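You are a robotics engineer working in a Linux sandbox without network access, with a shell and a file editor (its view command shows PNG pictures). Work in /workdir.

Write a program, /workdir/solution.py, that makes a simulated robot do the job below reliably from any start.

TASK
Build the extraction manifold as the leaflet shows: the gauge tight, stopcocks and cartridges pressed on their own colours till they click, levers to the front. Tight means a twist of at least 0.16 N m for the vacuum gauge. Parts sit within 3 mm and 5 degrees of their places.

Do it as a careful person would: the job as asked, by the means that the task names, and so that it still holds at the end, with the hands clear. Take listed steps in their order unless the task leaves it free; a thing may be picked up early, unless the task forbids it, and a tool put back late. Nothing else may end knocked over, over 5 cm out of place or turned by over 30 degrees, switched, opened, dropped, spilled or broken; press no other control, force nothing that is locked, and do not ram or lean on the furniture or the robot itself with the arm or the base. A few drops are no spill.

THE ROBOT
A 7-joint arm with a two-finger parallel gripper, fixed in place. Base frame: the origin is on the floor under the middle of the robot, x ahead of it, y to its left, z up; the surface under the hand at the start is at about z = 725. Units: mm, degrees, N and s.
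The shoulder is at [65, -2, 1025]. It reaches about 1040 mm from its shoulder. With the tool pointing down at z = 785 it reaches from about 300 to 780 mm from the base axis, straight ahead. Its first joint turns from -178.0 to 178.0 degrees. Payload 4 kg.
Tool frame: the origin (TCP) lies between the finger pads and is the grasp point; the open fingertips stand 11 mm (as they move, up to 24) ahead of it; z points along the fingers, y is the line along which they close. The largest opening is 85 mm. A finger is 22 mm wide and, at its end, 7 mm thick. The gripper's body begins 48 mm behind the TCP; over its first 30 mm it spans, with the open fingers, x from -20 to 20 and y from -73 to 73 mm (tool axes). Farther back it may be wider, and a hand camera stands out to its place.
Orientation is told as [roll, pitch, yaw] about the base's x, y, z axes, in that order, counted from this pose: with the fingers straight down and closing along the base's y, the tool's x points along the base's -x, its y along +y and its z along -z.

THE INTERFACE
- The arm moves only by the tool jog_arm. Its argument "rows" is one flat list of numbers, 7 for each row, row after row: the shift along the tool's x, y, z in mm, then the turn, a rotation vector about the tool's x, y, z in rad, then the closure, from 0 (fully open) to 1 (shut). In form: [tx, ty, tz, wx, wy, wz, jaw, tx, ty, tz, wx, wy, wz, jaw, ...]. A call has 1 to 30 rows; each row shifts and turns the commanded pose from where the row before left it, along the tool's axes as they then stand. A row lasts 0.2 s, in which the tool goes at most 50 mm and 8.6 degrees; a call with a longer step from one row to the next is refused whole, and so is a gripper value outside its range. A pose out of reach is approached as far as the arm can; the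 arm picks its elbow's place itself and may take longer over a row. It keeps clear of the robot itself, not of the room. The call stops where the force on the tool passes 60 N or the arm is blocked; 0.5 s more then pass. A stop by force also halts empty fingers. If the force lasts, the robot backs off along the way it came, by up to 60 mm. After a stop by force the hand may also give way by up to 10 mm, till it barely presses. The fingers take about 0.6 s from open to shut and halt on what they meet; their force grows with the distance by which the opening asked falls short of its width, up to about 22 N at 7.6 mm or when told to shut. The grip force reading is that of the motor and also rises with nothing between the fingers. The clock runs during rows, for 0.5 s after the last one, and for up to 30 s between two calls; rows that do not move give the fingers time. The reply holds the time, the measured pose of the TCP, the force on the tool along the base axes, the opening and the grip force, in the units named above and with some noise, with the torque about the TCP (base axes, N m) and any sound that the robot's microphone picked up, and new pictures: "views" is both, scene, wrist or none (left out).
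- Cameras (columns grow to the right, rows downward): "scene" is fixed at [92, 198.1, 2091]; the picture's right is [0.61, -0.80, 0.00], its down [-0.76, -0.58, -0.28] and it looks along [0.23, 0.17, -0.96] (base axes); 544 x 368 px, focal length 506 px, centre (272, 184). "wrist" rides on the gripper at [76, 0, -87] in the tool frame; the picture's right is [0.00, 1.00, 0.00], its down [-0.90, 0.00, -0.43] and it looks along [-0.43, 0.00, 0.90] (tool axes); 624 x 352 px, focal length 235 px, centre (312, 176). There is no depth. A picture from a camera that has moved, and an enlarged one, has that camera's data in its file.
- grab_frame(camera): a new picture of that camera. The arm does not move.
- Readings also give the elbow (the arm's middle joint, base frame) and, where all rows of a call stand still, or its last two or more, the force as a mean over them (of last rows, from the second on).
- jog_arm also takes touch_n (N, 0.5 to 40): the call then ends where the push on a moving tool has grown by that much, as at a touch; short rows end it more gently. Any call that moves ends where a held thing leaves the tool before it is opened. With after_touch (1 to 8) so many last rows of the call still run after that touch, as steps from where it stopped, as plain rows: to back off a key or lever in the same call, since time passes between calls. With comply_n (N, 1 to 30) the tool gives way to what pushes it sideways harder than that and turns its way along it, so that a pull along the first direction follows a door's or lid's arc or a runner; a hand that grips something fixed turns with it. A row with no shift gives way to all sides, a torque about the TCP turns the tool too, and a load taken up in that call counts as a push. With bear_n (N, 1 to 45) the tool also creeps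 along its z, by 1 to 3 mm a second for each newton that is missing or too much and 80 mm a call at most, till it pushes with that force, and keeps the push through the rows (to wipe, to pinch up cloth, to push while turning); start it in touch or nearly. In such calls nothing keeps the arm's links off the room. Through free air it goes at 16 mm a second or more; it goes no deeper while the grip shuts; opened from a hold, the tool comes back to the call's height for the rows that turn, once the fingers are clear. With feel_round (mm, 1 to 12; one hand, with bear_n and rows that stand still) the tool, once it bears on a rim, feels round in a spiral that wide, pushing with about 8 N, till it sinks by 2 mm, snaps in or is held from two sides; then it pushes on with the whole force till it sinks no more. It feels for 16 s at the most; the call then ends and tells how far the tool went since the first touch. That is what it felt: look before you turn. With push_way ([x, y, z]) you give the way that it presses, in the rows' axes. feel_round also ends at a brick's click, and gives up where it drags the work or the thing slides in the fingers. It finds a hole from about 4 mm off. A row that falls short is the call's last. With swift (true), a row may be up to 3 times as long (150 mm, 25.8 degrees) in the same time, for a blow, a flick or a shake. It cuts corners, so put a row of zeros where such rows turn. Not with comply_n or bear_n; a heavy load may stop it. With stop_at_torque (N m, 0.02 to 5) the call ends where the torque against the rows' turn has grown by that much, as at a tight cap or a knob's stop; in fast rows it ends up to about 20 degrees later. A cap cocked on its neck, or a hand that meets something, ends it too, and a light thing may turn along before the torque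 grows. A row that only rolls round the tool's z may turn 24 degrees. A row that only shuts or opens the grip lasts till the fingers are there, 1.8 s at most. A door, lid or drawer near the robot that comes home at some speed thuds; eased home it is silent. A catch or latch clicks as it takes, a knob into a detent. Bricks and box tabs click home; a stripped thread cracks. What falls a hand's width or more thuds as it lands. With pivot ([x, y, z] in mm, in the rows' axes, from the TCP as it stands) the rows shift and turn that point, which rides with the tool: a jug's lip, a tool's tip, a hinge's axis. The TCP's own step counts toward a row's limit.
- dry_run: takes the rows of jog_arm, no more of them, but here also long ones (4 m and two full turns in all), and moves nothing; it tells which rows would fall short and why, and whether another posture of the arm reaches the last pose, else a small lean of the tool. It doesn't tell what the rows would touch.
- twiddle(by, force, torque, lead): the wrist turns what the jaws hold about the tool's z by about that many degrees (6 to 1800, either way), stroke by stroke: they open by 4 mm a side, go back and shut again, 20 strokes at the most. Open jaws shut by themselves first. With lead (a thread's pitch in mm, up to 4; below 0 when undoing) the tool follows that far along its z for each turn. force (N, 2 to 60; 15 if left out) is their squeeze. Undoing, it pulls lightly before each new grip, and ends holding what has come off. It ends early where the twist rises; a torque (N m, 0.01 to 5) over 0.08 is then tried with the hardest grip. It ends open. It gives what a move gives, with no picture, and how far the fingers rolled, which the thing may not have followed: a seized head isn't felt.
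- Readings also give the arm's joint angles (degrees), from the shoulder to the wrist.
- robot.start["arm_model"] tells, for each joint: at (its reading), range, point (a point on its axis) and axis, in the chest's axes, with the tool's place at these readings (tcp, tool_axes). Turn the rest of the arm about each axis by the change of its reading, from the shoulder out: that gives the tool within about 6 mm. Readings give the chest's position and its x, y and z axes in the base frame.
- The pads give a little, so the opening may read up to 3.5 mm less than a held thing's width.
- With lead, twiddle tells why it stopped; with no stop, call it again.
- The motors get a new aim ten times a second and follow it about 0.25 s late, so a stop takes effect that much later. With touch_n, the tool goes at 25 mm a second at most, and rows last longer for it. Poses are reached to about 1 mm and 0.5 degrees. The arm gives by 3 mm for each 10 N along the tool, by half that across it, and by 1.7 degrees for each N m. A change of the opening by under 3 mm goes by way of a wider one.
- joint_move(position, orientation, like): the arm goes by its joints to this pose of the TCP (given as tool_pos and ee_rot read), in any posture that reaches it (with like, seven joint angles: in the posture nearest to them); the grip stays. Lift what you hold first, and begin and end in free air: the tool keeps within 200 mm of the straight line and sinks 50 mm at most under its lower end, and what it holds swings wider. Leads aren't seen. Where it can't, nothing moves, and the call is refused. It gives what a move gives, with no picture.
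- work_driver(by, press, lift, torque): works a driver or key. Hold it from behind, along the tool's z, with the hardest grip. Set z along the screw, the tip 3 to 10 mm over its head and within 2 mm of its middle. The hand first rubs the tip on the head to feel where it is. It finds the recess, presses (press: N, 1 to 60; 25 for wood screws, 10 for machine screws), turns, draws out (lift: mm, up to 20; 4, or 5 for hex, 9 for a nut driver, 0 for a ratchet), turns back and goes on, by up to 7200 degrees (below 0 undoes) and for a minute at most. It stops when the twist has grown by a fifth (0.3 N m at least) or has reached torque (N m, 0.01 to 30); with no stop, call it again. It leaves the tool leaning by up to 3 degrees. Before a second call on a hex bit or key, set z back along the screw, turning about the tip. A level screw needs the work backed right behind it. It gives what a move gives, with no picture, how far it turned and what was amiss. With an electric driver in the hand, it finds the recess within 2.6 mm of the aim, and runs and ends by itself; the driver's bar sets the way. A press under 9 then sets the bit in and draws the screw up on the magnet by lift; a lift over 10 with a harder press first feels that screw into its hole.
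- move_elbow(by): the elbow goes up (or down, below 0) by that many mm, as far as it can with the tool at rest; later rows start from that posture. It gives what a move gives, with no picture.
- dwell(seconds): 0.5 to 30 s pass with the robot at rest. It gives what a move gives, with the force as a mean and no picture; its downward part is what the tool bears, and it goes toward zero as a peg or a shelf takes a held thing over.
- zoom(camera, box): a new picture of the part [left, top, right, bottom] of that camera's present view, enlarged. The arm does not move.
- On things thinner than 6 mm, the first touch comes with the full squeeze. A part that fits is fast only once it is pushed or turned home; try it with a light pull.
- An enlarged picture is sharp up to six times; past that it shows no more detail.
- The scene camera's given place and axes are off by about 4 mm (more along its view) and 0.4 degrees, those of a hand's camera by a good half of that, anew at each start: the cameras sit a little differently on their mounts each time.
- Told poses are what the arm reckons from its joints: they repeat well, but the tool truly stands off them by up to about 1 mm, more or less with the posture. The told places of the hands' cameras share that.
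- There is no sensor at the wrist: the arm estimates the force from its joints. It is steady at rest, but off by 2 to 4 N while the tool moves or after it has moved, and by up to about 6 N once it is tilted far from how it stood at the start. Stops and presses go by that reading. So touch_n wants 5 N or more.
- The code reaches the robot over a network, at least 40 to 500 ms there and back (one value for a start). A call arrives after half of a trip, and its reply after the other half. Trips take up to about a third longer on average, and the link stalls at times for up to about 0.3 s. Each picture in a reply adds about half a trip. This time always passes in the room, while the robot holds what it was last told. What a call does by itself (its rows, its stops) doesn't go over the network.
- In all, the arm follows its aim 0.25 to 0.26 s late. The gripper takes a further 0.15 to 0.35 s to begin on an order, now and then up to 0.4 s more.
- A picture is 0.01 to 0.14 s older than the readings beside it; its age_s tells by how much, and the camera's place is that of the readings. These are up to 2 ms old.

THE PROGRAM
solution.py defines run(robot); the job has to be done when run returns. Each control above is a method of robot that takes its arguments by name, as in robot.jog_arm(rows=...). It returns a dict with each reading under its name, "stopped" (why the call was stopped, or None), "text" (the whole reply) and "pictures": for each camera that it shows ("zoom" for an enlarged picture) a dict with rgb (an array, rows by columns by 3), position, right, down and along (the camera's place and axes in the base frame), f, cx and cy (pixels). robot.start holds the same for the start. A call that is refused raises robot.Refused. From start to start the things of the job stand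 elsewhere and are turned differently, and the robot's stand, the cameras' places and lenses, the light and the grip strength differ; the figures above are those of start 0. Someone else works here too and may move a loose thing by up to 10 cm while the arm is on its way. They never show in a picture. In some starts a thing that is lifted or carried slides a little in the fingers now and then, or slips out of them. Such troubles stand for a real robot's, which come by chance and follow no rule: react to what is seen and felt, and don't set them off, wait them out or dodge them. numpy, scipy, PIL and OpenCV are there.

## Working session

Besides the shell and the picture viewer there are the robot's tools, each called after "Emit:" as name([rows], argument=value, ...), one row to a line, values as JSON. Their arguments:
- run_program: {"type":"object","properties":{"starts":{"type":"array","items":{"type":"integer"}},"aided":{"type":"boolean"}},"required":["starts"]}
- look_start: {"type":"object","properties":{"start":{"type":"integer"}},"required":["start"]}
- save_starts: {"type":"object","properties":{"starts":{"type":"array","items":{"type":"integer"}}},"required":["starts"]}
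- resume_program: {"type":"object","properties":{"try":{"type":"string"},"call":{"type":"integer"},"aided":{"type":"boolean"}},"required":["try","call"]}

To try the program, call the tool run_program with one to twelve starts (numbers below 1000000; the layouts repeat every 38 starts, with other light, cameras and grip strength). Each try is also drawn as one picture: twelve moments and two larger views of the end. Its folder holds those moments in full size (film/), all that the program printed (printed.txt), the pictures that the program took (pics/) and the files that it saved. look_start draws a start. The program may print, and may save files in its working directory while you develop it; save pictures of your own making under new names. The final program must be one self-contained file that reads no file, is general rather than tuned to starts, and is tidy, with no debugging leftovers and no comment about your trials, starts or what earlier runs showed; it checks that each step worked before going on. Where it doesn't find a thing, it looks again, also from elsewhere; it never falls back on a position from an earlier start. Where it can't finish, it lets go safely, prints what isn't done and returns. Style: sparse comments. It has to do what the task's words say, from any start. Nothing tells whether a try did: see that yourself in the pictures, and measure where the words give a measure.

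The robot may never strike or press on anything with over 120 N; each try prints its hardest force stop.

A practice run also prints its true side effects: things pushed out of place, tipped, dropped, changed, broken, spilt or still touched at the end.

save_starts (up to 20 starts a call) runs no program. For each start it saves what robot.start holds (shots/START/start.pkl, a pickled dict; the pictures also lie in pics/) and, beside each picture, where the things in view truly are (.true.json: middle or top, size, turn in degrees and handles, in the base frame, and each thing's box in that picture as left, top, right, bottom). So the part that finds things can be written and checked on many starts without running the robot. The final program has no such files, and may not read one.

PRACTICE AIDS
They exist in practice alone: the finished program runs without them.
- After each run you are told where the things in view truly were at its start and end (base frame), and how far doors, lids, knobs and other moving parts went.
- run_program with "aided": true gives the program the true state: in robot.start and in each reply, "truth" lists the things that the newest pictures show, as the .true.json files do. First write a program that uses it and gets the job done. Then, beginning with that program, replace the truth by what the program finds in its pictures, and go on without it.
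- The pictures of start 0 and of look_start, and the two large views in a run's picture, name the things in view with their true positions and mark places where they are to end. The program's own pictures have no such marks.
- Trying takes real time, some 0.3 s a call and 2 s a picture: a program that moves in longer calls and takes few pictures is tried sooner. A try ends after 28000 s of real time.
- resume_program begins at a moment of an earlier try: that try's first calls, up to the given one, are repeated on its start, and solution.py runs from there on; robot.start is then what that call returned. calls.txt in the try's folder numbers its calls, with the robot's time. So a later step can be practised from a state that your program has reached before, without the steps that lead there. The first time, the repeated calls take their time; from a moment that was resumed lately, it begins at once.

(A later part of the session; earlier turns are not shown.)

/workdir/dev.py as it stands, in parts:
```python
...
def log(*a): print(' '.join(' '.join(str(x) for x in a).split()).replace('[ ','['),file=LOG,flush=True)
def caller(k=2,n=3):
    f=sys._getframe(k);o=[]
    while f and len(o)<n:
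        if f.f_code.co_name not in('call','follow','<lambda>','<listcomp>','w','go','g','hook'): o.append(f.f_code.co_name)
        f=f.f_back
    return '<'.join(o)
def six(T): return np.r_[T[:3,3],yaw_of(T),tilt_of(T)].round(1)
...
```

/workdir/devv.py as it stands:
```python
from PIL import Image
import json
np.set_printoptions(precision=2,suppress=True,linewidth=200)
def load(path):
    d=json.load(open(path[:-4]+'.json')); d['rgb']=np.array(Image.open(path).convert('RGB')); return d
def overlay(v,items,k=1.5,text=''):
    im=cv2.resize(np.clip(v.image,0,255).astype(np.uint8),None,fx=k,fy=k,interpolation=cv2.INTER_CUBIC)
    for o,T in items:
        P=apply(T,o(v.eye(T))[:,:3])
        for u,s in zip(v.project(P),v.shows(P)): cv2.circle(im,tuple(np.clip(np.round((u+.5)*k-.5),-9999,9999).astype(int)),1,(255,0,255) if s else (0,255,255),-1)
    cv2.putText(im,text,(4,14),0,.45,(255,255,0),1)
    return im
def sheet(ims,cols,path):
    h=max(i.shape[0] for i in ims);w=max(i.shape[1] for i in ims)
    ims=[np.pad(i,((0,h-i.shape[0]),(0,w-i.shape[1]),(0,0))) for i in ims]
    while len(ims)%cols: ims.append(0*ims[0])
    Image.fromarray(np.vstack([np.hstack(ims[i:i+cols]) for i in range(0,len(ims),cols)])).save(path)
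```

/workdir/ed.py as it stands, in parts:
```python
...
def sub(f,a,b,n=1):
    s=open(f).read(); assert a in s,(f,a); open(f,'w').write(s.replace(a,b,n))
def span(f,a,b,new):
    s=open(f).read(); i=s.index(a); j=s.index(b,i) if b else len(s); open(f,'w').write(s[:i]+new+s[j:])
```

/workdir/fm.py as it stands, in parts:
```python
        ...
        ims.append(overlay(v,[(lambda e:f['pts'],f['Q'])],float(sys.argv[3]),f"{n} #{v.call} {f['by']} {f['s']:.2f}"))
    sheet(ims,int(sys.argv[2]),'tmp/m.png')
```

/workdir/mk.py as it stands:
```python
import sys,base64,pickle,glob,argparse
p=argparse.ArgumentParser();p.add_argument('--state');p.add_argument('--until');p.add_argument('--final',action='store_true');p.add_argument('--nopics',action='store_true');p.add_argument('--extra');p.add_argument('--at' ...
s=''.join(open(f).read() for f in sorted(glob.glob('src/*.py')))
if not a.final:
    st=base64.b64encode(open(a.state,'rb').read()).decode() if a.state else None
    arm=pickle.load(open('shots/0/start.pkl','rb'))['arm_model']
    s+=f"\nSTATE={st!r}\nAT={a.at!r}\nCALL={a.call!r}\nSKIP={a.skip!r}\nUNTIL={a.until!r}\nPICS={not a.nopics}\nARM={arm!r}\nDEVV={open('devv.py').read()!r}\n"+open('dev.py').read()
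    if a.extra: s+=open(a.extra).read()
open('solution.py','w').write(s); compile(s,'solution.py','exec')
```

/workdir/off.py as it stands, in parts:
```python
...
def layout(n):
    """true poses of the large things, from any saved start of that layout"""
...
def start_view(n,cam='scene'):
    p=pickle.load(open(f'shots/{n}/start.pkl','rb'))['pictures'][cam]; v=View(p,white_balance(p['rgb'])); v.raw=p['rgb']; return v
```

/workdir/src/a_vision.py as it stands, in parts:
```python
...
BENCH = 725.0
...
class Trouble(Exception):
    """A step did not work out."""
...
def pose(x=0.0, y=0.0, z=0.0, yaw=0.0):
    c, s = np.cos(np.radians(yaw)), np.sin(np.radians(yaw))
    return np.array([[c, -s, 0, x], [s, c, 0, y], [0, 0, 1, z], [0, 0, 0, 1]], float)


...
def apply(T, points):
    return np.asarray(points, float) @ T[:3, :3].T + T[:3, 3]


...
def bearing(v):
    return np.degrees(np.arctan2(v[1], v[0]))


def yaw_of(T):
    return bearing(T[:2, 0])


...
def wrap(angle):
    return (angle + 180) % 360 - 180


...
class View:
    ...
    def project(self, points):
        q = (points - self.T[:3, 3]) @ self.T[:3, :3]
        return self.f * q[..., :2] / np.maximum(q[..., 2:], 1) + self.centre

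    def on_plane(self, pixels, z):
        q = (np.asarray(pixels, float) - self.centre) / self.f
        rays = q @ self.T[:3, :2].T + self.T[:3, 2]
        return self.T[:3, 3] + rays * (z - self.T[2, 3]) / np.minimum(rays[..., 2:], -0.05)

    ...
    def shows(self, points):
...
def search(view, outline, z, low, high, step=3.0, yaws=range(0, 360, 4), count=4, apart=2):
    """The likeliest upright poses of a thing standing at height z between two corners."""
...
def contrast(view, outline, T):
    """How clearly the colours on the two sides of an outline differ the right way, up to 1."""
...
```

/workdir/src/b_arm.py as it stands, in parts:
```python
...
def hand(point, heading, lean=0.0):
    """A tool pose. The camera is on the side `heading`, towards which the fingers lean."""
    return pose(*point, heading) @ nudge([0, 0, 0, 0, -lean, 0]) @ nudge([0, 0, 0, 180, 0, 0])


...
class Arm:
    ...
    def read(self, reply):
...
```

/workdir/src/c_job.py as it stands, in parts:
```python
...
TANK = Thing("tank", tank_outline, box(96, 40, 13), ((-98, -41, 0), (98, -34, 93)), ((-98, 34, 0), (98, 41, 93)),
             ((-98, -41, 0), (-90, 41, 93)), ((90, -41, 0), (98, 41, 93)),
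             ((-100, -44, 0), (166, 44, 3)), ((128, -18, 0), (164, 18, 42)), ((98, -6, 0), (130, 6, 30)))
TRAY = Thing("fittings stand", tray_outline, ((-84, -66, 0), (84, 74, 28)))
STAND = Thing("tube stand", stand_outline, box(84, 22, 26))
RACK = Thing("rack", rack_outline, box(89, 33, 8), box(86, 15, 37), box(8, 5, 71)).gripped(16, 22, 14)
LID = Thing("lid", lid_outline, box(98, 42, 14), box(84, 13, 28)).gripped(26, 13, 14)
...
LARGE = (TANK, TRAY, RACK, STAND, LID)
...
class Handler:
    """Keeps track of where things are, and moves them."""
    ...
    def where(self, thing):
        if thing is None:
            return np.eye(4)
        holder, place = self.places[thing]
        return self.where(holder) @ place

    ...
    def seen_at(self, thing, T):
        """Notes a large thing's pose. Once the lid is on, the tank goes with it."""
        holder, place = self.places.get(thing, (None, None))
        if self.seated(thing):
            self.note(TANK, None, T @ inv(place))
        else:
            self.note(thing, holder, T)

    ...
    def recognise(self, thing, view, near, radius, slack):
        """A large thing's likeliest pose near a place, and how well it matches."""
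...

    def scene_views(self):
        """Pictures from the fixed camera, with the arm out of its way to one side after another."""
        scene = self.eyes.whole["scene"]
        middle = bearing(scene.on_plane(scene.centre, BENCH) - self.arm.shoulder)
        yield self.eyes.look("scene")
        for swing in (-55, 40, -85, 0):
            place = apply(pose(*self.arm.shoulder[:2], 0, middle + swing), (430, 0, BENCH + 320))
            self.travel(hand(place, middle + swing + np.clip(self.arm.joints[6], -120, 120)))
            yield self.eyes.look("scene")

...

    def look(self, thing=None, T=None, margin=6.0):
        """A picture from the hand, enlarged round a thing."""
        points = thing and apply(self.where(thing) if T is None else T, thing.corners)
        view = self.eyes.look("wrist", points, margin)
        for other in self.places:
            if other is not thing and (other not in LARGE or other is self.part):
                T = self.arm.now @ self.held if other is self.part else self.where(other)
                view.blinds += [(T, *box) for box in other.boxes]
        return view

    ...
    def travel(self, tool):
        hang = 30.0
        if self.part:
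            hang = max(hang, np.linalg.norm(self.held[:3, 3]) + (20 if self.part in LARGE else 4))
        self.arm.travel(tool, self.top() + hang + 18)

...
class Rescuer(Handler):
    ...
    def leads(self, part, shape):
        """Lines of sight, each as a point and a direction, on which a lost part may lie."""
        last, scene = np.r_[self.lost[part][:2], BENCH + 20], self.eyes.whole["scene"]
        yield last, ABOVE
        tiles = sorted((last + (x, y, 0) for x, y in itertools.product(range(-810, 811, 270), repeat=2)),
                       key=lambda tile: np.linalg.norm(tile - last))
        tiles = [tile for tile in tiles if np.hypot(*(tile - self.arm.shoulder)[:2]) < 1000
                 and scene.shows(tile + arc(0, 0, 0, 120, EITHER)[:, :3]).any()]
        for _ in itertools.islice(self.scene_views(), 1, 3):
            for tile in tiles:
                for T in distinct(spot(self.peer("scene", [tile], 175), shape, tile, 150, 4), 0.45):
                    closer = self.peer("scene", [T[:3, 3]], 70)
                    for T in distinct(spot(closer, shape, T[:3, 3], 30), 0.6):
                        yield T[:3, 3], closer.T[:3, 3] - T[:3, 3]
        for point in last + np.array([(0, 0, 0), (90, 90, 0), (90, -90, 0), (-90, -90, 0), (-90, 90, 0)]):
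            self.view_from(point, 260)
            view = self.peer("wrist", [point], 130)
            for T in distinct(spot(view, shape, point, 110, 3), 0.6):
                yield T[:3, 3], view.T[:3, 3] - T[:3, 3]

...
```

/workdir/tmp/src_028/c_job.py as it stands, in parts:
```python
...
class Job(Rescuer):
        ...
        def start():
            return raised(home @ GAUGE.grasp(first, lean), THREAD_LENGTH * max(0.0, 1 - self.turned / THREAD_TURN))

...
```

```bash
cd /workdir && nproc && cat fm.py | head -40; cat dev.py; cat py; ls runs | tail -30; cat > tmp/t28.py <<'E'
from off import *
ims=[]
for n in (59,459,507,435,504,384):
    v=start_view(n); im=v.raw.copy(); tr=layout(n)
    im=cv2.resize(im,None,fx=1.25,fy=1.25)
    for th in LARGE:
        p=v.project(tr[th][:3,3])*1.25
        cv2.putText(im,th.name[:4],(int(p[0]),int(p[1])+18),0,0.4,(255,0,255),1)
    cv2.putText(im,str(n)+' d=%.0f'%np.linalg.norm(v.T[:3,3]-tr[TANK][:3,3])+' f=%.0f'%v.f,(5,15),0,0.5,(255,0,0),1)
    ims.append(im)
cv2.imwrite('tmp/m.png',np.vstack([np.hstack(ims[i:i+2]) for i in (0,2,4)])[...,::-1])
E
./py tmp/t28.py
```

```text
2
import sys,glob,pickle
exec(''.join(open(f).read() for f in sorted(glob.glob('src/*.py')))); exec(open('devv.py').read())
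def records(run):
    d=(glob.glob(f'runs/{run}') or sorted(glob.glob(f'runs/{run}*')))[-1]; R={'view':{},'fit':{}}
    with open(d+'/fits.pkl','rb') as f:
        while True:
            try: k,i,v=pickle.load(f)
            except (EOFError,pickle.UnpicklingError): break
            R.setdefault(k,{})[i]=v
    return R
def view_of(R,i):
    d=R['view'][i]; v=View.__new__(View); vars(v).update(d)
    if 'linkage' not in d:
        v.linkage=[b for b in v.blinds if b[2][1]==75]; v.blinds=[b for b in v.blinds if b[2][1]!=75]
    v.raw=cv2.imdecode(d['png'],1); v.image=cv2.GaussianBlur(np.float32(v.raw)*np.float32(d['gains']),(0,0),0.7); return v
if __name__=='__main__':
    R=records(sys.argv[1]); ims=[]
    for n in sys.argv[4:]:
        if n[0]=='v': ims.append(overlay(view_of(R,int(n[1:])),[],float(sys.argv[3]),n)); continue
        f=R['fit'][int(n)]; v=view_of(R,f['view'])
        ims.append(overlay(v,[(lambda e:f['pts'],f['Q'])],float(sys.argv[3]),f"{n} #{v.call} {f['by']} {f['s']:.2f}"))
    sheet(ims,int(sys.argv[2]),'tmp/m.png')

# ======== DEV
import time, sys, pickle, base64, traceback, os, io
exec(DEVV)
LOG=open('log.txt','w'); N=[0]; NP=[0]; NV=[0]; TRUTH={}; FITS=open('fits.pkl','wb'); JOB=[None]; DROP={}; LASTV=[None]
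def log(*a): print(' '.join(' '.join(str(x) for x in a).split()).replace('[ ','['),file=LOG,flush=True)
def caller(k=2,n=3):
    f=sys._getframe(k);o=[]
    while f and len(o)<n:
        if f.f_code.co_name not in('call','follow','<lambda>','<listcomp>','w','go','g','hook'): o.append(f.f_code.co_name)
        f=f.f_back
    return '<'.join(o)
def six(T): return np.r_[T[:3,3],yaw_of(T),tilt_of(T)].round(1)
class Spy:
    def __init__(s,r): s.r=r; s.start=r.start; s.Refused=r.Refused
    def __getattr__(s,name):
        def w(**k):
            cut=None
            if name=='jog_arm' and DROP.get(TRUTH.get('step')) is not None and JOB[0].arm.holding and 'bring' in caller(2,4) and len(k['rows'])>28:
                rows=np.reshape(k['rows'],(-1,7)); cut=int(DROP.pop(TRUTH['step'])*len(rows)); rows=np.vstack([rows,0*rows[:4]])[:cut+4].copy(); rows[cut:,6]=1-(JOB[0].arm.width+14)/85; k['rows']=rows.ravel().tolist()
            try: r=getattr(s.r,name)(**k)
            except s.Refused as e: log('REFUSED',name,e); raise
            N[0]+=1
            if cut is not None: r=dict(r,stopped='the held thing left the tool'); log('DROPPED at row',cut)
            if 'truth' in r: TRUTH['l']=r['truth']
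            if 'tool_pos' in r:
                known=('clock','tool_pos','ee_rot','force','mean force','moment','gripper_width','grip_force','joint angles','elbow','joints allow','chest')
                extra=' | '.join('TOUCH' if 'changed by as much' in l else 'TORQUE' if 'torque grew' in l else l[:220] for l in r['text'].split('\n') if not l.startswith(known))
                o=','.join(f'{a[:5]}={b}' for a,b in k.items() if a not in('rows','push_way'))
                j=r['joint angles']
                log(f"#{N[0]} {r['clock']} {name if name!='jog_arm' else len(k['rows'])//7} {caller(2,2)} {o} {r['tool_pos']} {r['ee_rot']} F{r['force']} M{r['moment'][2]} w{r['gripper_width']} j{j[2]:.0f},{j[3]:.0f},{j[6]:.0f} {'>> '+extra if extra else ''}".replace(', ',','))
            return r
        return w
_vi=View.__init__
def hook(s,picture,gains,*a,**k): _vi(s,picture,gains,*a,**k); s.raw=picture['rgb']; s.gains=gains; s.id=None
View.__init__=hook
def keep(view):
    if view.id is None:
        NV[0]+=1; view.id=NV[0]; a=JOB[0].arm
        pickle.dump(('view',view.id,dict(png=cv2.imencode('.png',np.uint8(view.raw))[1],gains=view.gains,T=view.T,told=view.told,f=view.f,centre=view.centre,size=view.size,blinds=view.blinds,linkage=view.linkage,now=a.now,width=a.width,truth=TRUTH.get('l'),call=N[0])),FITS)
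    return view.id
_fit=fit
def fit(view,outline,T,slack,*a,**k):
    Q,s=_fit(view,outline,T,slack,*a,**k)
    if caller(2,1) in('spot','triangulate'): return Q,s
    LASTV[0]=view; NP[0]+=1; nm=outline.__qualname__.split(".")[0].replace('_outline','')
    log(f'fit{NP[0]} {nm} {caller(2,2)} s{s:.2f} d{difference(T,Q).round(1)+0} -> {six(Q)}')
    pickle.dump(('fit',NP[0],dict(view=keep(view),name=nm,by=caller(2,2),step=TRUTH.get('step'),T=T,Q=Q,s=s,pts=outline(view.eye(Q))[:,:3])),FITS); FITS.flush()
    return Q,s
def record(view,outline,Q,s,nm):
    NP[0]+=1; log(f'fit{NP[0]} {nm} s{s:.2f} -> {six(Q)}')
    pickle.dump(('fit',NP[0],dict(view=keep(view),name=nm,by=nm,step=TRUTH.get('step'),T=Q,Q=Q,s=s,pts=outline(view.eye(Q))[:,:3])),FITS); FITS.flush()
_spot=spot
def spot(view,shape,point,radius,*a):
    F=_spot(view,shape,point,radius,*a); record(view,shape,*F[0],f'spot{radius}'); return F
_tri=triangulate
def triangulate(a,b,shape,T):
    Q,s=_tri(a,b,shape,T); record(b,shape,Q,s,'tri'); return Q,s
_seek=Rescuer.seek
def hook(self,part):
    log('SEEK',part.name,self.lost[part].round()); T=_seek(self,part); c=mid(part,T); t=truth_of(part.name); t=min(t,key=lambda t:np.linalg.norm(t[0]-c)) if t else None
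    log('FOUND',part.name,c.round(),'tilt %.0f'%tilt_of(T),*(('err',(c-t[0]).round(1),'true tilt',t[2]) if t else ())); return T
Rescuer.seek=hook
_choose=Handler.choose
def hook(self,part,start,lift,target,options):
    g,p=_choose(self,part,start,lift,target,options)
    if 'set_right' in caller(2,2): e=self.where(target)@p; log('PLAN',target and target.name,'leans %.0f %.0f'%(180-tilt_of(start@g),180-tilt_of(e@g)),'along %.1f'%g[2,1],'to',six(e))
    return g,p
Handler.choose=hook
def truth_of(name):
    return [(t['centre'],t['yaw'],t['tilt'],t['foot_top_z']) for t in TRUTH.get('l',[]) if t['name'].endswith(name.rstrip(' 1234'))]
def mid(part,T): return apply(T,(part.corners.min(0)+part.corners.max(0))/2)
_ch=Handler.check_hold
def hook(self,*a,**k):
    h=self.held.copy(); r=_ch(self,*a,**k); T=self.arm.now@self.held; c=mid(self.part,T)
    t=truth_of(self.part.name); t=min(t,key=lambda t:np.linalg.norm(t[0]-c)) if t else None
    d=difference(np.eye(4),self.held@inv(h)).round(1)+0
    log('HOLD',self.part.name,f'SLID {d}' if d.any() else '','tilt %.1f'%tilt_of(T),*(('err',(c-t[0]).round(1),'yaw %.1f'%wrap(yaw_of(T)-t[1]),'true tilt',t[2]) if t else ())); return r
Handler.check_hold=hook
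_steps=Job.steps
def state(job):
    d={k:v for k,v in vars(job).items() if k not in('arm','eyes','hold')}
    return d,(job.eyes.mount,job.eyes.scene_error),job.eyes.seat,job.eyes.gains,job.arm.jaw,job.arm.aim,job.arm.holding
ALL={p.name:p for p in [GAUGE,*LARGE,*TUBES,*STOPCOCKS.values(),*CARTRIDGES.values()]}
class Pk(pickle.Pickler):
    def persistent_id(s,o): return o.name if isinstance(o,Thing) else None
class Up(pickle.Unpickler):
    def persistent_load(s,i): return ALL[i]
def steps(self):
    out=[]; L=_steps(self); JOB[0]=self
    if STATE:
        name,N[0],(d,(self.eyes.mount,self.eyes.scene_error),self.eyes.seat,self.eyes.gains,self.arm.jaw,self.arm.aim,self.arm.holding)=Up(io.BytesIO(base64.b64decode(STATE))).load()
        N[0]=(CALL or N[0])+3
        if AT: name=AT; self.arm.aim=self.arm.now; self.arm.jaw=1-self.arm.width/85
        vars(self).update(d); L=L[[n for n,_ in L].index(name):]
    if UNTIL: L=L[:[n for n,_ in L].index(UNTIL)+1]
    L=[(n,f) for n,f in L if not any(s and s in n for s in SKIP.split(','))]
    return L
def attempt(self,name,step):
    log(f'=== {name} at call {N[0]} real {time.time()-T0:.0f}'); TRUTH['step']=name; save(self); return _attempt(self,name,step)
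def save(self):
    with open(f'state_{N[0]}.pkl','wb') as o: Pk(o).dump((TRUTH['step'],N[0],state(self)))
_attempt=Job.attempt; Job.attempt=attempt; _ti=Trouble.__init__
def hook(s,*a): _ti(s,*a); log('!!!',TRUTH.get('step'),a,caller(2,4),'TRUTH',truth_of(TRUTH.get('step','?')))
Trouble.__init__=hook
_regain=Rescuer.regain
def hook(self,part): log('== regain at call',N[0]); save(self); _regain(self,part); log('== regained',getattr(self.places[part][0],'name',None),f'real {time.time()-T0:.0f}')
Rescuer.regain=hook
Job.steps=steps
_run=run; T0=time.time()
def run(robot):
    s=Spy(robot)
    if STATE:
        s.start=dict(robot.dwell(seconds=.5)); s.start['arm_model']=ARM
        s.start['pictures']={c:robot.grab_frame(camera=c)['pictures'][c] for c in('scene','wrist')}
    try: _run(s)
    except Exception as e: log('CRASH',traceback.format_exc()[-900:]); print('CRASH',e)
    finally: log(f'END real {time.time()-T0:.0f}')
_fl=find_lever
def find_lever(view,T,span):
    Q=_fl(view,T,span); t=[t for t in TRUTH.get('l',[]) if t['name'].endswith('stopcock') and np.linalg.norm(np.subtract(t['centre'][:2],Q[:2,3]))<12]
    log('LEVER',caller(2,1),'v%d'%keep(view),'%.1f -> %.1f'%(yaw_of(T),yaw_of(Q)),*(('err %.1f'%wrap(yaw_of(Q)-t[0]['yaw']),) if t else ())); return Q
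#!/bin/bash
PYTHONPATH=/workdir:$PYTHONPATH python3 "$@"
026_start80
026_start81
026_start82
026_start85
027_start77
027_start84
027_start86
027_start87
027_start89
027_start91
028_start20
028_start21
028_start22
028_start23
028_start24
028_start25
028_start26
028_start27
028_start28
029_start21
029_start24
029_start25
029_start26
030_start26
032_start59
032_start61
032_start63
032_start64
032_start66
032_start95
```

View /workdir/tmp/m.png

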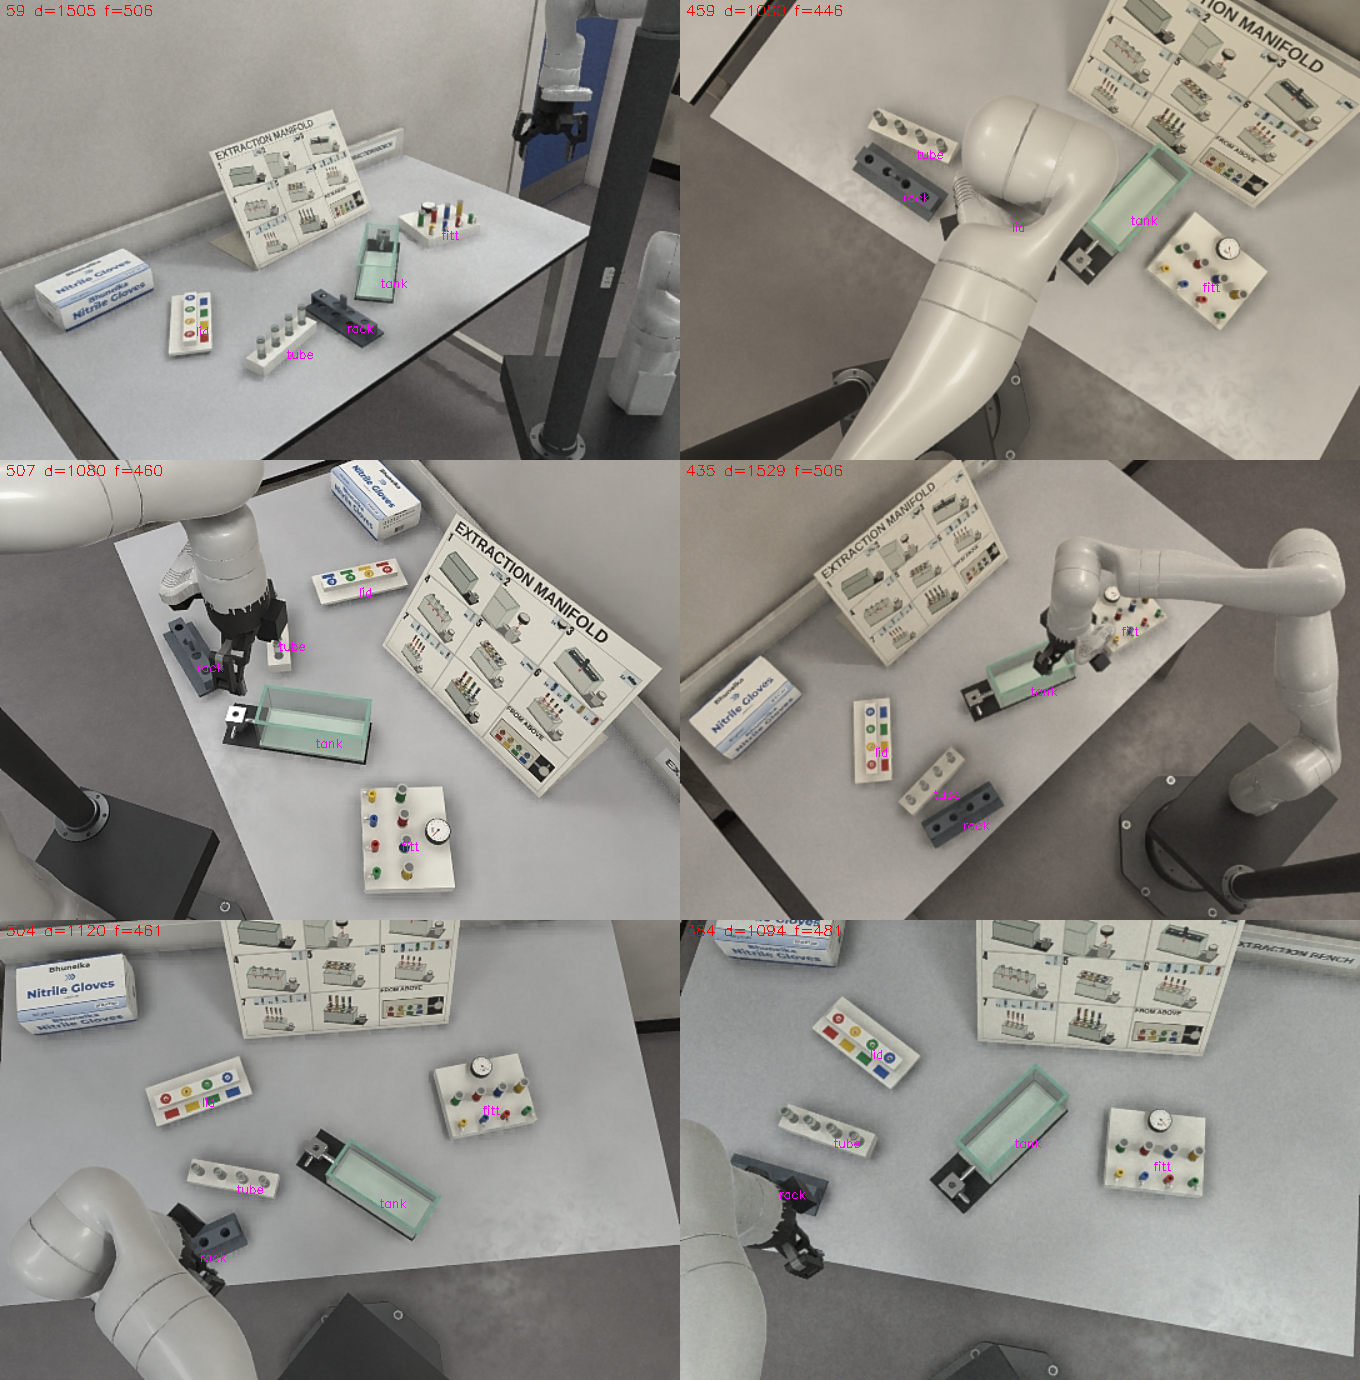

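```bash
cd /workdir && grep -v "^#" runs/032_start59/log.txt | cut -c1-150 | head -70; ./py - <<'E'
from off import *
for th,T in layout(59).items(): print(th.name, T[:2,3].round(), round(yaw_of(T)))
import json
for t in json.load(open('shots/59/pics/000_scene.true.json'))['things']:
    if not any(k in t['name'] for k in('tube','stopc','cartr')): print({k:t[k] for k in t if k in('name','centre','size','yaw','top')})
E
```

```text
DROPS {'gauge': 0.3614108717109823, 'red stopcock': 0.5309519029956498}
=== finding the things at call 0 real 0
fit1 tank <genexpr><recognise s0.38 d[18.6 2.2 -12.4 0. 0. 1.6] -> [432.5 463.2 712.6 -6.4 0. ]
fit2 tank <genexpr><recognise s0.44 d[20.9 3.1 -11.8 0. 0. 1.6] -> [427.4 463.7 713.2 -6.4 0. ]
fit3 tank <genexpr><recognise s0.38 d[12.2 1.3 -13.1 0. 0. 1.6] -> [433.5 463.2 711.9 -6.4 0. ]
fit4 tray <genexpr><recognise s0.35 d[-4.5 2.1 5.9 0. 0. 0.6] -> [50.1 328.5 730.9 44.6 0. ]
fit5 tray <genexpr><recognise s0.30 d[1.3 2. -1.1 0. 0. 0.7] -> [52.8 332.7 723.9 -135.3 0. ]
fit6 tray <genexpr><recognise s0.36 d[0.2 4.7 6.6 0. 0. 0.6] -> [49.3 328.6 731.6 44.6 0. ]
fit7 gauge recognise<survey s0.03 d[1.1 -0.4 0. 0. 0. 0. ] -> [12.4 367.6 750.6 44.6 0. ]
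fit8 gauge recognise<survey s0.01 d[-1.5 2.3 0. 0. 0. 0. ] -> [84.3 295.2 750.6 -135.4 0. ]
fit9 rack <genexpr><recognise s0.20 d[-1. 0.3 -1.2 0. 0. -0.5] -> [146. 654.3 723.8 147.5 0. ]
fit10 rack <genexpr><recognise s0.17 d[1.1 1.1 -1. 0. 0. -0.3] -> [108.9 677.3 724. 147.7 0. ]
fit11 rack <genexpr><recognise s0.21 d[3.6 -0.6 -1.3 0. 0. 0.2] -> [180.6 632.7 723.7 -31.8 0. ]
fit12 stand <genexpr><recognise s0.38 d[-5. -5.2 -6.5 0. 0. -1.3] -> [164.3 657.4 718.5 146.7 0. ]
fit13 stand <genexpr><recognise s0.49 d[-2.4 -7.3 -9.9 0. 0. -1.3] -> [168.2 658. 715.1 146.7 0. ]
fit14 stand <genexpr><recognise s0.28 d[-8.7 -4.1 -4.4 0. 0. -1.2] -> [161.9 657. 720.6 146.8 0. ]
fit15 lid <genexpr><recognise s0.83 d[14.2 1.4 -11. 0. 0. 0.9] -> [237.5 860.4 714. 12.9 0. ]
fit16 lid <genexpr><recognise s0.81 d[18.8 2.7 -10.4 0. 0. 0.9] -> [236.7 860.2 714.6 12.9 0. ]
fit17 lid <genexpr><recognise s0.56 d[9.7 2.2 -6.6 0. 0. 0.7] -> [272.9 867.8 718.4 12.7 0. ]
fit18 tank <genexpr><recognise s0.38 d[17.6 2.6 -12.4 0. 0. 1.6] -> [432.6 463.2 712.6 -6.4 0. ]
fit19 tank <genexpr><recognise s0.47 d[20.2 1. -11.8 0. 0. 1.6] -> [427.5 463.7 713.2 -6.4 0. ]
fit20 tank <genexpr><recognise s0.06 d[20.1 1.7 -11.5 0. 0. 1.6] -> [442.4 462. 713.5 -6.4 0. ]
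fit21 tray <genexpr><recognise s0.43 d[-2.1 2.2 5.1 0. 0. 0.7] -> [51.3 328.2 730.1 44.7 0. ]
fit22 tray <genexpr><recognise s0.35 d[-2. 3.1 -3.2 0. 0. 0.7] -> [55.4 332.3 721.8 -135.3 0. ]
fit23 tray <genexpr><recognise s0.39 d[-2. -3.7 -2.6 0. 0. 0.8] -> [60.5 326.5 722.4 44.8 0. ]
fit24 gauge recognise<survey s0.06 d[0.9 -1.2 0. 0. 0. 0. ] -> [14.9 366.3 749.1 44.7 0. ]
fit25 gauge recognise<survey s0.06 d[-0.7 2.1 0. 0. 0. 0. ] -> [85.6 294.4 749.1 -135.3 0. ]
fit26 rack <genexpr><recognise s0.17 d[1.2 0. -1.5 0. 0. -0.4] -> [146.3 654.4 723.5 -32.4 0. ]
fit27 rack <genexpr><recognise s0.17 d[0. -0.8 -0.6 0. 0. -0.7] -> [109.9 676.9 724.4 -32.7 0. ]
fit28 rack <genexpr><recognise s0.22 d[1.8 -2.1 0.2 0. 0. -0.2] -> [178.3 632.4 725.2 -32.2 0. ]
fit29 stand <genexpr><recognise s0.32 d[-5.1 -5.5 -6.8 0. 0. -1.3] -> [164.6 657.5 718.2 146.7 0. ]
fit30 stand <genexpr><recognise s0.58 d[-2.4 -7.4 -10. 0. 0. -1.3] -> [168.3 658.1 715. 146.7 0. ]
fit31 stand <genexpr><recognise s0.28 d[-8.8 -4.3 -4.6 0. 0. -1.2] -> [162.1 657.1 720.4 146.8 0. ]
fit32 tank <genexpr><recognise s0.41 d[17.4 2.5 -12.6 0. 0. 1.6] -> [432.9 463.2 712.4 -6.4 0. ]
fit33 tank <genexpr><recognise s0.41 d[22. 0.7 -12.2 0. 0. 1.6] -> [432.2 463.2 712.8 -6.4 0. ]
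fit34 tank <genexpr><recognise s0.11 d[20. 1.6 -11.5 0. 0. 1.6] -> [442.8 461.9 713.5 -6.4 0. ]
fit35 tray <genexpr><recognise s0.41 d[-2.6 -1.5 0.7 0. 0. 0.8] -> [56.5 327.2 725.7 44.8 0. ]
fit36 tray <genexpr><recognise s0.37 d[2.7 0.1 0.9 0. 0. 0.6] -> [50.5 333.1 725.9 -135.4 0. ]
fit37 tray <genexpr><recognise s0.38 d[1.3 2.6 2.6 0. 0. 0.6] -> [53.9 327.9 727.6 44.6 0. ]
fit38 gauge recognise<survey s0.04 d[-1.7 -0.4 0. 0. 0. 0. ] -> [17.6 364.1 744.7 44.8 0. ]
fit39 gauge recognise<survey s0.06 d[1.4 -2.1 0. 0. 0. 0. ] -> [86.4 295.1 744.7 -135.2 0. ]
fit40 rack <genexpr><recognise s0.18 d[3.1 2.2 -4.9 0. 0. -0.6] -> [149.2 655.3 720.1 -32.6 0. ]
fit41 rack <genexpr><recognise s0.16 d[-1.8 -0.6 -2.6 0. 0. -0.3] -> [112.1 677.2 722.4 147.7 0. ]
fit42 rack <genexpr><recognise s0.19 d[1. -2.6 1.2 0. 0. 1.4] -> [177.3 632.4 726.2 -30.6 0. ]
fit43 tank <genexpr><recognise s0.38 d[17.5 2.5 -12.6 0. 0. 1.6] -> [433. 463.2 712.4 -6.4 0. ]
fit44 tank <genexpr><recognise s0.44 d[20. 0.9 -11.9 0. 0. 1.6] -> [427.7 463.7 713.1 -6.4 0. ]
fit45 tank <genexpr><recognise s0.09 d[20.2 1.6 -11.5 0. 0. 1.6] -> [443.1 461.9 713.5 -6.4 0. ]
fit46 tray <genexpr><recognise s0.40 d[-2.4 -1.7 0.4 0. 0. 0.7] -> [56.8 327.2 725.4 44.7 0. ]
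fit47 tray <genexpr><recognise s0.33 d[1.9 1.1 -0.2 0. 0. 0.6] -> [51.7 333. 724.8 -135.4 0. ]
fit48 tray <genexpr><recognise s0.41 d[-0.2 0.8 4.8 0. 0. 0.7] -> [51.6 328.1 729.8 44.7 0. ]
fit49 gauge recognise<survey s0.09 d[0.3 -1.2 0. 0. 0. 0. ] -> [14.7 365.8 748.8 44.7 0. ]
fit50 gauge recognise<survey s0.03 d[-0.7 -1.8 0. 0. 0. 0. ] -> [83.2 297.1 748.8 -135.3 0. ]
fit51 rack <genexpr><recognise s0.17 d[-3.2 -1.6 -3.7 0. 0. -0.7] -> [148.9 654.7 721.3 147.3 0. ]
fit52 rack <genexpr><recognise s0.21 d[2.3 -1.7 -0.3 0. 0. 0.1] -> [178.8 632.4 724.7 -31.9 0. ]
fit53 rack <genexpr><recognise s0.20 d[-0.9 0. -1.6 0. 0. -0.6] -> [111.1 677.1 723.4 147.4 0. ]
fit54 tank <genexpr><recognise s0.38 d[17.9 2.2 -12. 0. 0. 1.6] -> [431.9 463.2 713. -6.4 0. ]
fit55 tank <genexpr><recognise s0.44 d[20.1 3. -11.3 0. 0. 1.7] -> [426.6 463.8 713.7 -6.3 0. ]
fit56 tank <genexpr><recognise s0.06 d[19.3 1.3 -11.3 0. 0. 1.6] -> [440.6 462.2 713.7 -6.4 0. ]
fit57 tray <genexpr><recognise s0.47 d[-0.8 -4.3 -1.7 0. 0. -3.2] -> [59.5 326.7 723.3 44.8 0. ]
fit58 tray <genexpr><recognise s0.43 d[0.8 -0.3 4. 0. 0. 0.7] -> [52.6 327.9 729. 44.7 0. ]
fit59 tray <genexpr><recognise s0.30 d[2.4 2. -1.6 0. 0. 0.6] -> [54. 332. 723.4 -135.4 0. ]
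fit60 gauge recognise<survey s0.04 d[-0.3 -0.3 0. 0. 0. 0. ] -> [21.4 364.5 742.3 44.8 0. ]
fit61 gauge recognise<survey s0.08 d[1.7 0.5 0. 0. 0. 0. ] -> [91. 292.4 742.3 -135.2 0. ]
fit62 rack <genexpr><recognise s0.27 d[-2.3 2.3 2.2 0. 0. 0.3] -> [211.1 541.1 727.2 44.3 0. ]
fit63 rack <genexpr><recognise s0.18 d[1.2 1.2 -0.2 0. 0. -0.3] -> [239.3 567.8 724.8 43.7 0. ]
fit64 rack <genexpr><recognise s0.30 d[2.2 -0.1 -0.5 0. 0. -1.7] -> [213.5 537.5 724.5 42.3 0. ]
!!! finding the things ('not found: rack',) survey<find_things<attempt<attempt TRUTH []
fit65 tank sight<revisit s0.08 d[0.6 -3.3 -2.4 0. 0. -0.1] -> [410.5 461. 722.6 -6.4 0. ]
fit66 tank <genexpr><recognise s0.08 d[0.6 0. -2.5 0. 0. 1.6] -> [425.8 459.3 722.5 -6.4 0. ]
fit67 tank <genexpr><recognise s0.08 d[2.8 -1.6 -2.5 0. 0. 1.6] -> [420.2 459.9 722.5 -6.4 0. ]
tank [446. 456.] -6
rack [272. 533.] -134
lid [249. 853.] 13
tube stand [182. 652.] -33
fittings stand [683. 287.] -59
{'name': 'vacuum tank', 'centre': [479.0, 453.0, 771.0], 'size': [266.0, 88.0, 93.0], 'yaw': -6.0}
{'name': 'manifold lid', 'centre': [249.0, 853.0, 739.0], 'size': [196.0, 84.0, 28.0], 'yaw': 13.0}
{'name': 'vacuum gauge', 'centre': [730.0, 315.0, 760.0], 'size': [40.0, 40.0, 32.0], 'yaw': -59.0}
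```

```bash
cd /workdir && cat > tmp/t29.py <<'E'
# shares of accepted survey fits over all dev runs, right or wrong
from off import *
import re,collections
res=collections.defaultdict(list)
nm={'tank':TANK,'tray':TRAY,'rack':RACK,'stand':STAND,'lid':LID}; LY={}
for d in sorted(glob.glob('runs/0[123]*')):
    if not os.path.exists(d+'/log.txt') or int(d[5:8])<15: continue
    n=int(re.search(r'start(\d+)',d).group(1)); L=open(d+'/log.txt').read()
    if '=== finding' not in L: continue
    L=L.split('=== reading')[0]
    tr=LY.setdefault(n%38,None) or layout(n); LY[n%38]=tr
    rows=[l for l in L.split('\n') if re.match(r'fit\d+ (tank|tray|rack|stand|lid) <genexpr><recognise',l)]
    for i in range(0,len(rows)-2,3):
        best=max(rows[i:i+3],key=lambda l:float(re.search(r' s([\d.]+)',l).group(1)))
        s=float(re.search(r' s([\d.]+)',best).group(1)); p=np.array(best.split('-> [')[1].strip(']').split(),float); th=nm[best.split()[1]]
        ok=np.hypot(*(p[:2]-tr[th][:2,3]))<40
        res[th.name,ok].append(round(s,2))
for k,v in sorted(res.items()): print(k,len(v),sorted(v)[:12] if k[1] else sorted(v)[-12:],np.median(v))
E
./py tmp/t29.py
```

```text
('fittings stand', np.False_) 74 [0.44, 0.44, 0.44, 0.44, 0.44, 0.44, 0.45, 0.45, 0.46, 0.46, 0.47, 0.54] 0.41
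('fittings stand', np.True_) 74 [0.41, 0.41, 0.42, 0.42, 0.5, 0.5, 0.52, 0.53, 0.55, 0.55, 0.55, 0.55] 0.895
('lid', np.False_) 2 [0.06, 0.14] 0.1
('lid', np.True_) 74 [0.68, 0.79, 0.8, 0.81, 0.82, 0.82, 0.83, 0.86, 0.86, 0.86, 0.86, 0.86] 0.94
('rack', np.False_) 28 [0.23, 0.23, 0.24, 0.24, 0.24, 0.25, 0.26, 0.26, 0.27, 0.29, 0.3, 0.3] 0.225
('rack', np.True_) 66 [0.58, 0.63, 0.65, 0.66, 0.69, 0.7, 0.7, 0.71, 0.73, 0.74, 0.75, 0.77] 0.87
('tank', np.False_) 7 [0.04, 0.05, 0.06, 0.08, 0.12, 0.15, 0.16] 0.08
('tank', np.True_) 156 [0.08, 0.09, 0.41, 0.41, 0.41, 0.42, 0.44, 0.44, 0.44, 0.44, 0.44, 0.44] 0.9
('tube stand', np.False_) 3 [0.07, 0.26, 0.27] 0.26
('tube stand', np.True_) 84 [0.43, 0.46, 0.48, 0.49, 0.51, 0.55, 0.55, 0.58, 0.58, 0.58, 0.58, 0.58] 0.91
```

```bash
cd /workdir && cat > tmp/t30.py <<'E'
from off import *
N=sorted(map(int,os.listdir('shots'))); sh=np.array([65,-2.,0]); LY={}; rows=[]; mids=[]
for n in N:
    if n%38 not in LY: LY[n%38]=layout(n)
    tr=LY[n%38]; v=start_view(n); m=bearing(v.on_plane(v.centre,BENCH)-sh); mids.append(m)
    rows.append([(wrap(bearing(tr[th][:3,3]-sh)-m),np.hypot(*(tr[th][:3,3]-sh)[:2]),bearing(tr[th][:3,3]-sh)) for th in LARGE])
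rows=np.array(rows)
for i,th in enumerate(LARGE): print(th.name,rows[:,i].min(0).round(),rows[:,i].max(0).round())
print(np.percentile(mids,[0,10,50,90,100]))
E
./py tmp/t30.py; cat ed.py
```

```text
tank [-22. 391.  -6.] [ 14. 650.  70.]
fittings stand [-49. 403. -35.] [-16. 682.  47.]
rack [ -3. 386.  18.] [ 46. 804. 100.]
tube stand [  6. 508.  37.] [ 38. 732.  95.]
lid [ -1. 488.  17.] [ 33. 875.  85.]
[-0.08 20.22 58.88 69.23 80.27]
V='src/a_vision.py';A='src/b_arm.py';J='src/c_job.py'
def sub(f,a,b,n=1):
    s=open(f).read(); assert a in s,(f,a); open(f,'w').write(s.replace(a,b,n))
def span(f,a,b,new):
    s=open(f).read(); i=s.index(a); j=s.index(b,i) if b else len(s); open(f,'w').write(s[:i]+new+s[j:])
```

```bash
cd /workdir && cp -r src tmp/src_032 && python3 - <<'E'
from ed import *
span(J,"    def scene_views(self):","    def look(self, thing=None",'''    def lookouts(self):
        """Stays, then takes the hand from place to place high over the bench: to either side first, then across."""
        scene = self.eyes.whole["scene"]
        middle = bearing(scene.on_plane(scene.centre, BENCH) - self.arm.shoulder)
        yield
        for swing, radius in [(-55, 430), (40, 430)] + [(swing, 600) for swing in range(54, -55, -18)]:
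            place = apply(pose(*self.arm.shoulder[:2], 0, middle + swing), (radius, 0, BENCH + 320))
            self.travel(hand(place, middle + swing + np.copysign(90, self.arm.joints[6])))
            yield

    def survey(self, things, levels=(BENCH,)):
        """Finds large things, with either camera."""
        for _ in self.lookouts():
            for camera in ("scene", "wrist"):
                view = self.eyes.look(camera)
                things = [thing for thing in things if not any(self.discover(thing, camera, view, z) for z in levels)]
                if not things:
                    return
        raise Trouble("not found: " + ", ".join(thing.name for thing in things))

    def discover(self, thing, camera, view, z):
        """Looks all over a picture for a large thing that stands at height z. Tells whether it was found."""
        corners = view.on_plane(view.size * [[0, 0], [1, 0], [0, 1], [1, 1]], z)[:, :2]
        middle, far, enough = (self.arm.shoulder, 980, 0.6) if camera == "scene" else (view.T[:3, 3], 400, 0.55)
        low, high = np.clip([corners.min(0), corners.max(0)], middle[:2] - far, middle[:2] + far)
        for near in search(view, thing.outline, z, low, high, count=2, apart=20):
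            closer = self.eyes.look(camera, apply(near, thing.corners), 45)
            T, share = self.recognise(thing, closer, near, 50, (8, 8, 8, 0, 0, 3))
            if share > enough and abs(T[2, 3] - z) < 45 and closer.shows(apply(T, thing.corners)).mean() > 0.7:
                self.seen_at(thing, pose(*closer.on_plane(closer.project(T[:3, 3]), z), yaw_of(T)))
                return True
        return False

''')
sub(J,"itertools.islice(self.scene_views(), 1, 3)","itertools.islice(self.lookouts(), 1, 3)")
E
cat >> dev.py <<'E'
_disc=Handler.discover
def hook(self,thing,camera,view,z):
    t=time.time(); r=_disc(self,thing,camera,view,z); log('DISCOVER',thing.name,camera,r,six(self.where(thing)) if r else '','%.0fs'%(time.time()-t)); return r
Handler.discover=hook
_rec=Handler.recognise
def hook(self,thing,view,*a):
    T,s=_rec(self,thing,view,*a); log('RECOG',thing.name,'wrist' if view.linkage else 'scene','s%.2f'%s,'c%.2f'%contrast(view,thing.outline,T),'vis%.2f'%view.shows(apply(T,thing.corners)).mean(),six(T)); return T,s
Handler.recognise=hook
E
cat > tmp/x_blind.py <<'E'

_d2=Handler.discover
def hook(self,thing,camera,view,z): return camera=='wrist' and _d2(self,thing,camera,view,z)
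Handler.discover=hook
E
python3 mk.py --until "reading the colours" --extra tmp/x_blind.py
```

```text
(no output)
```

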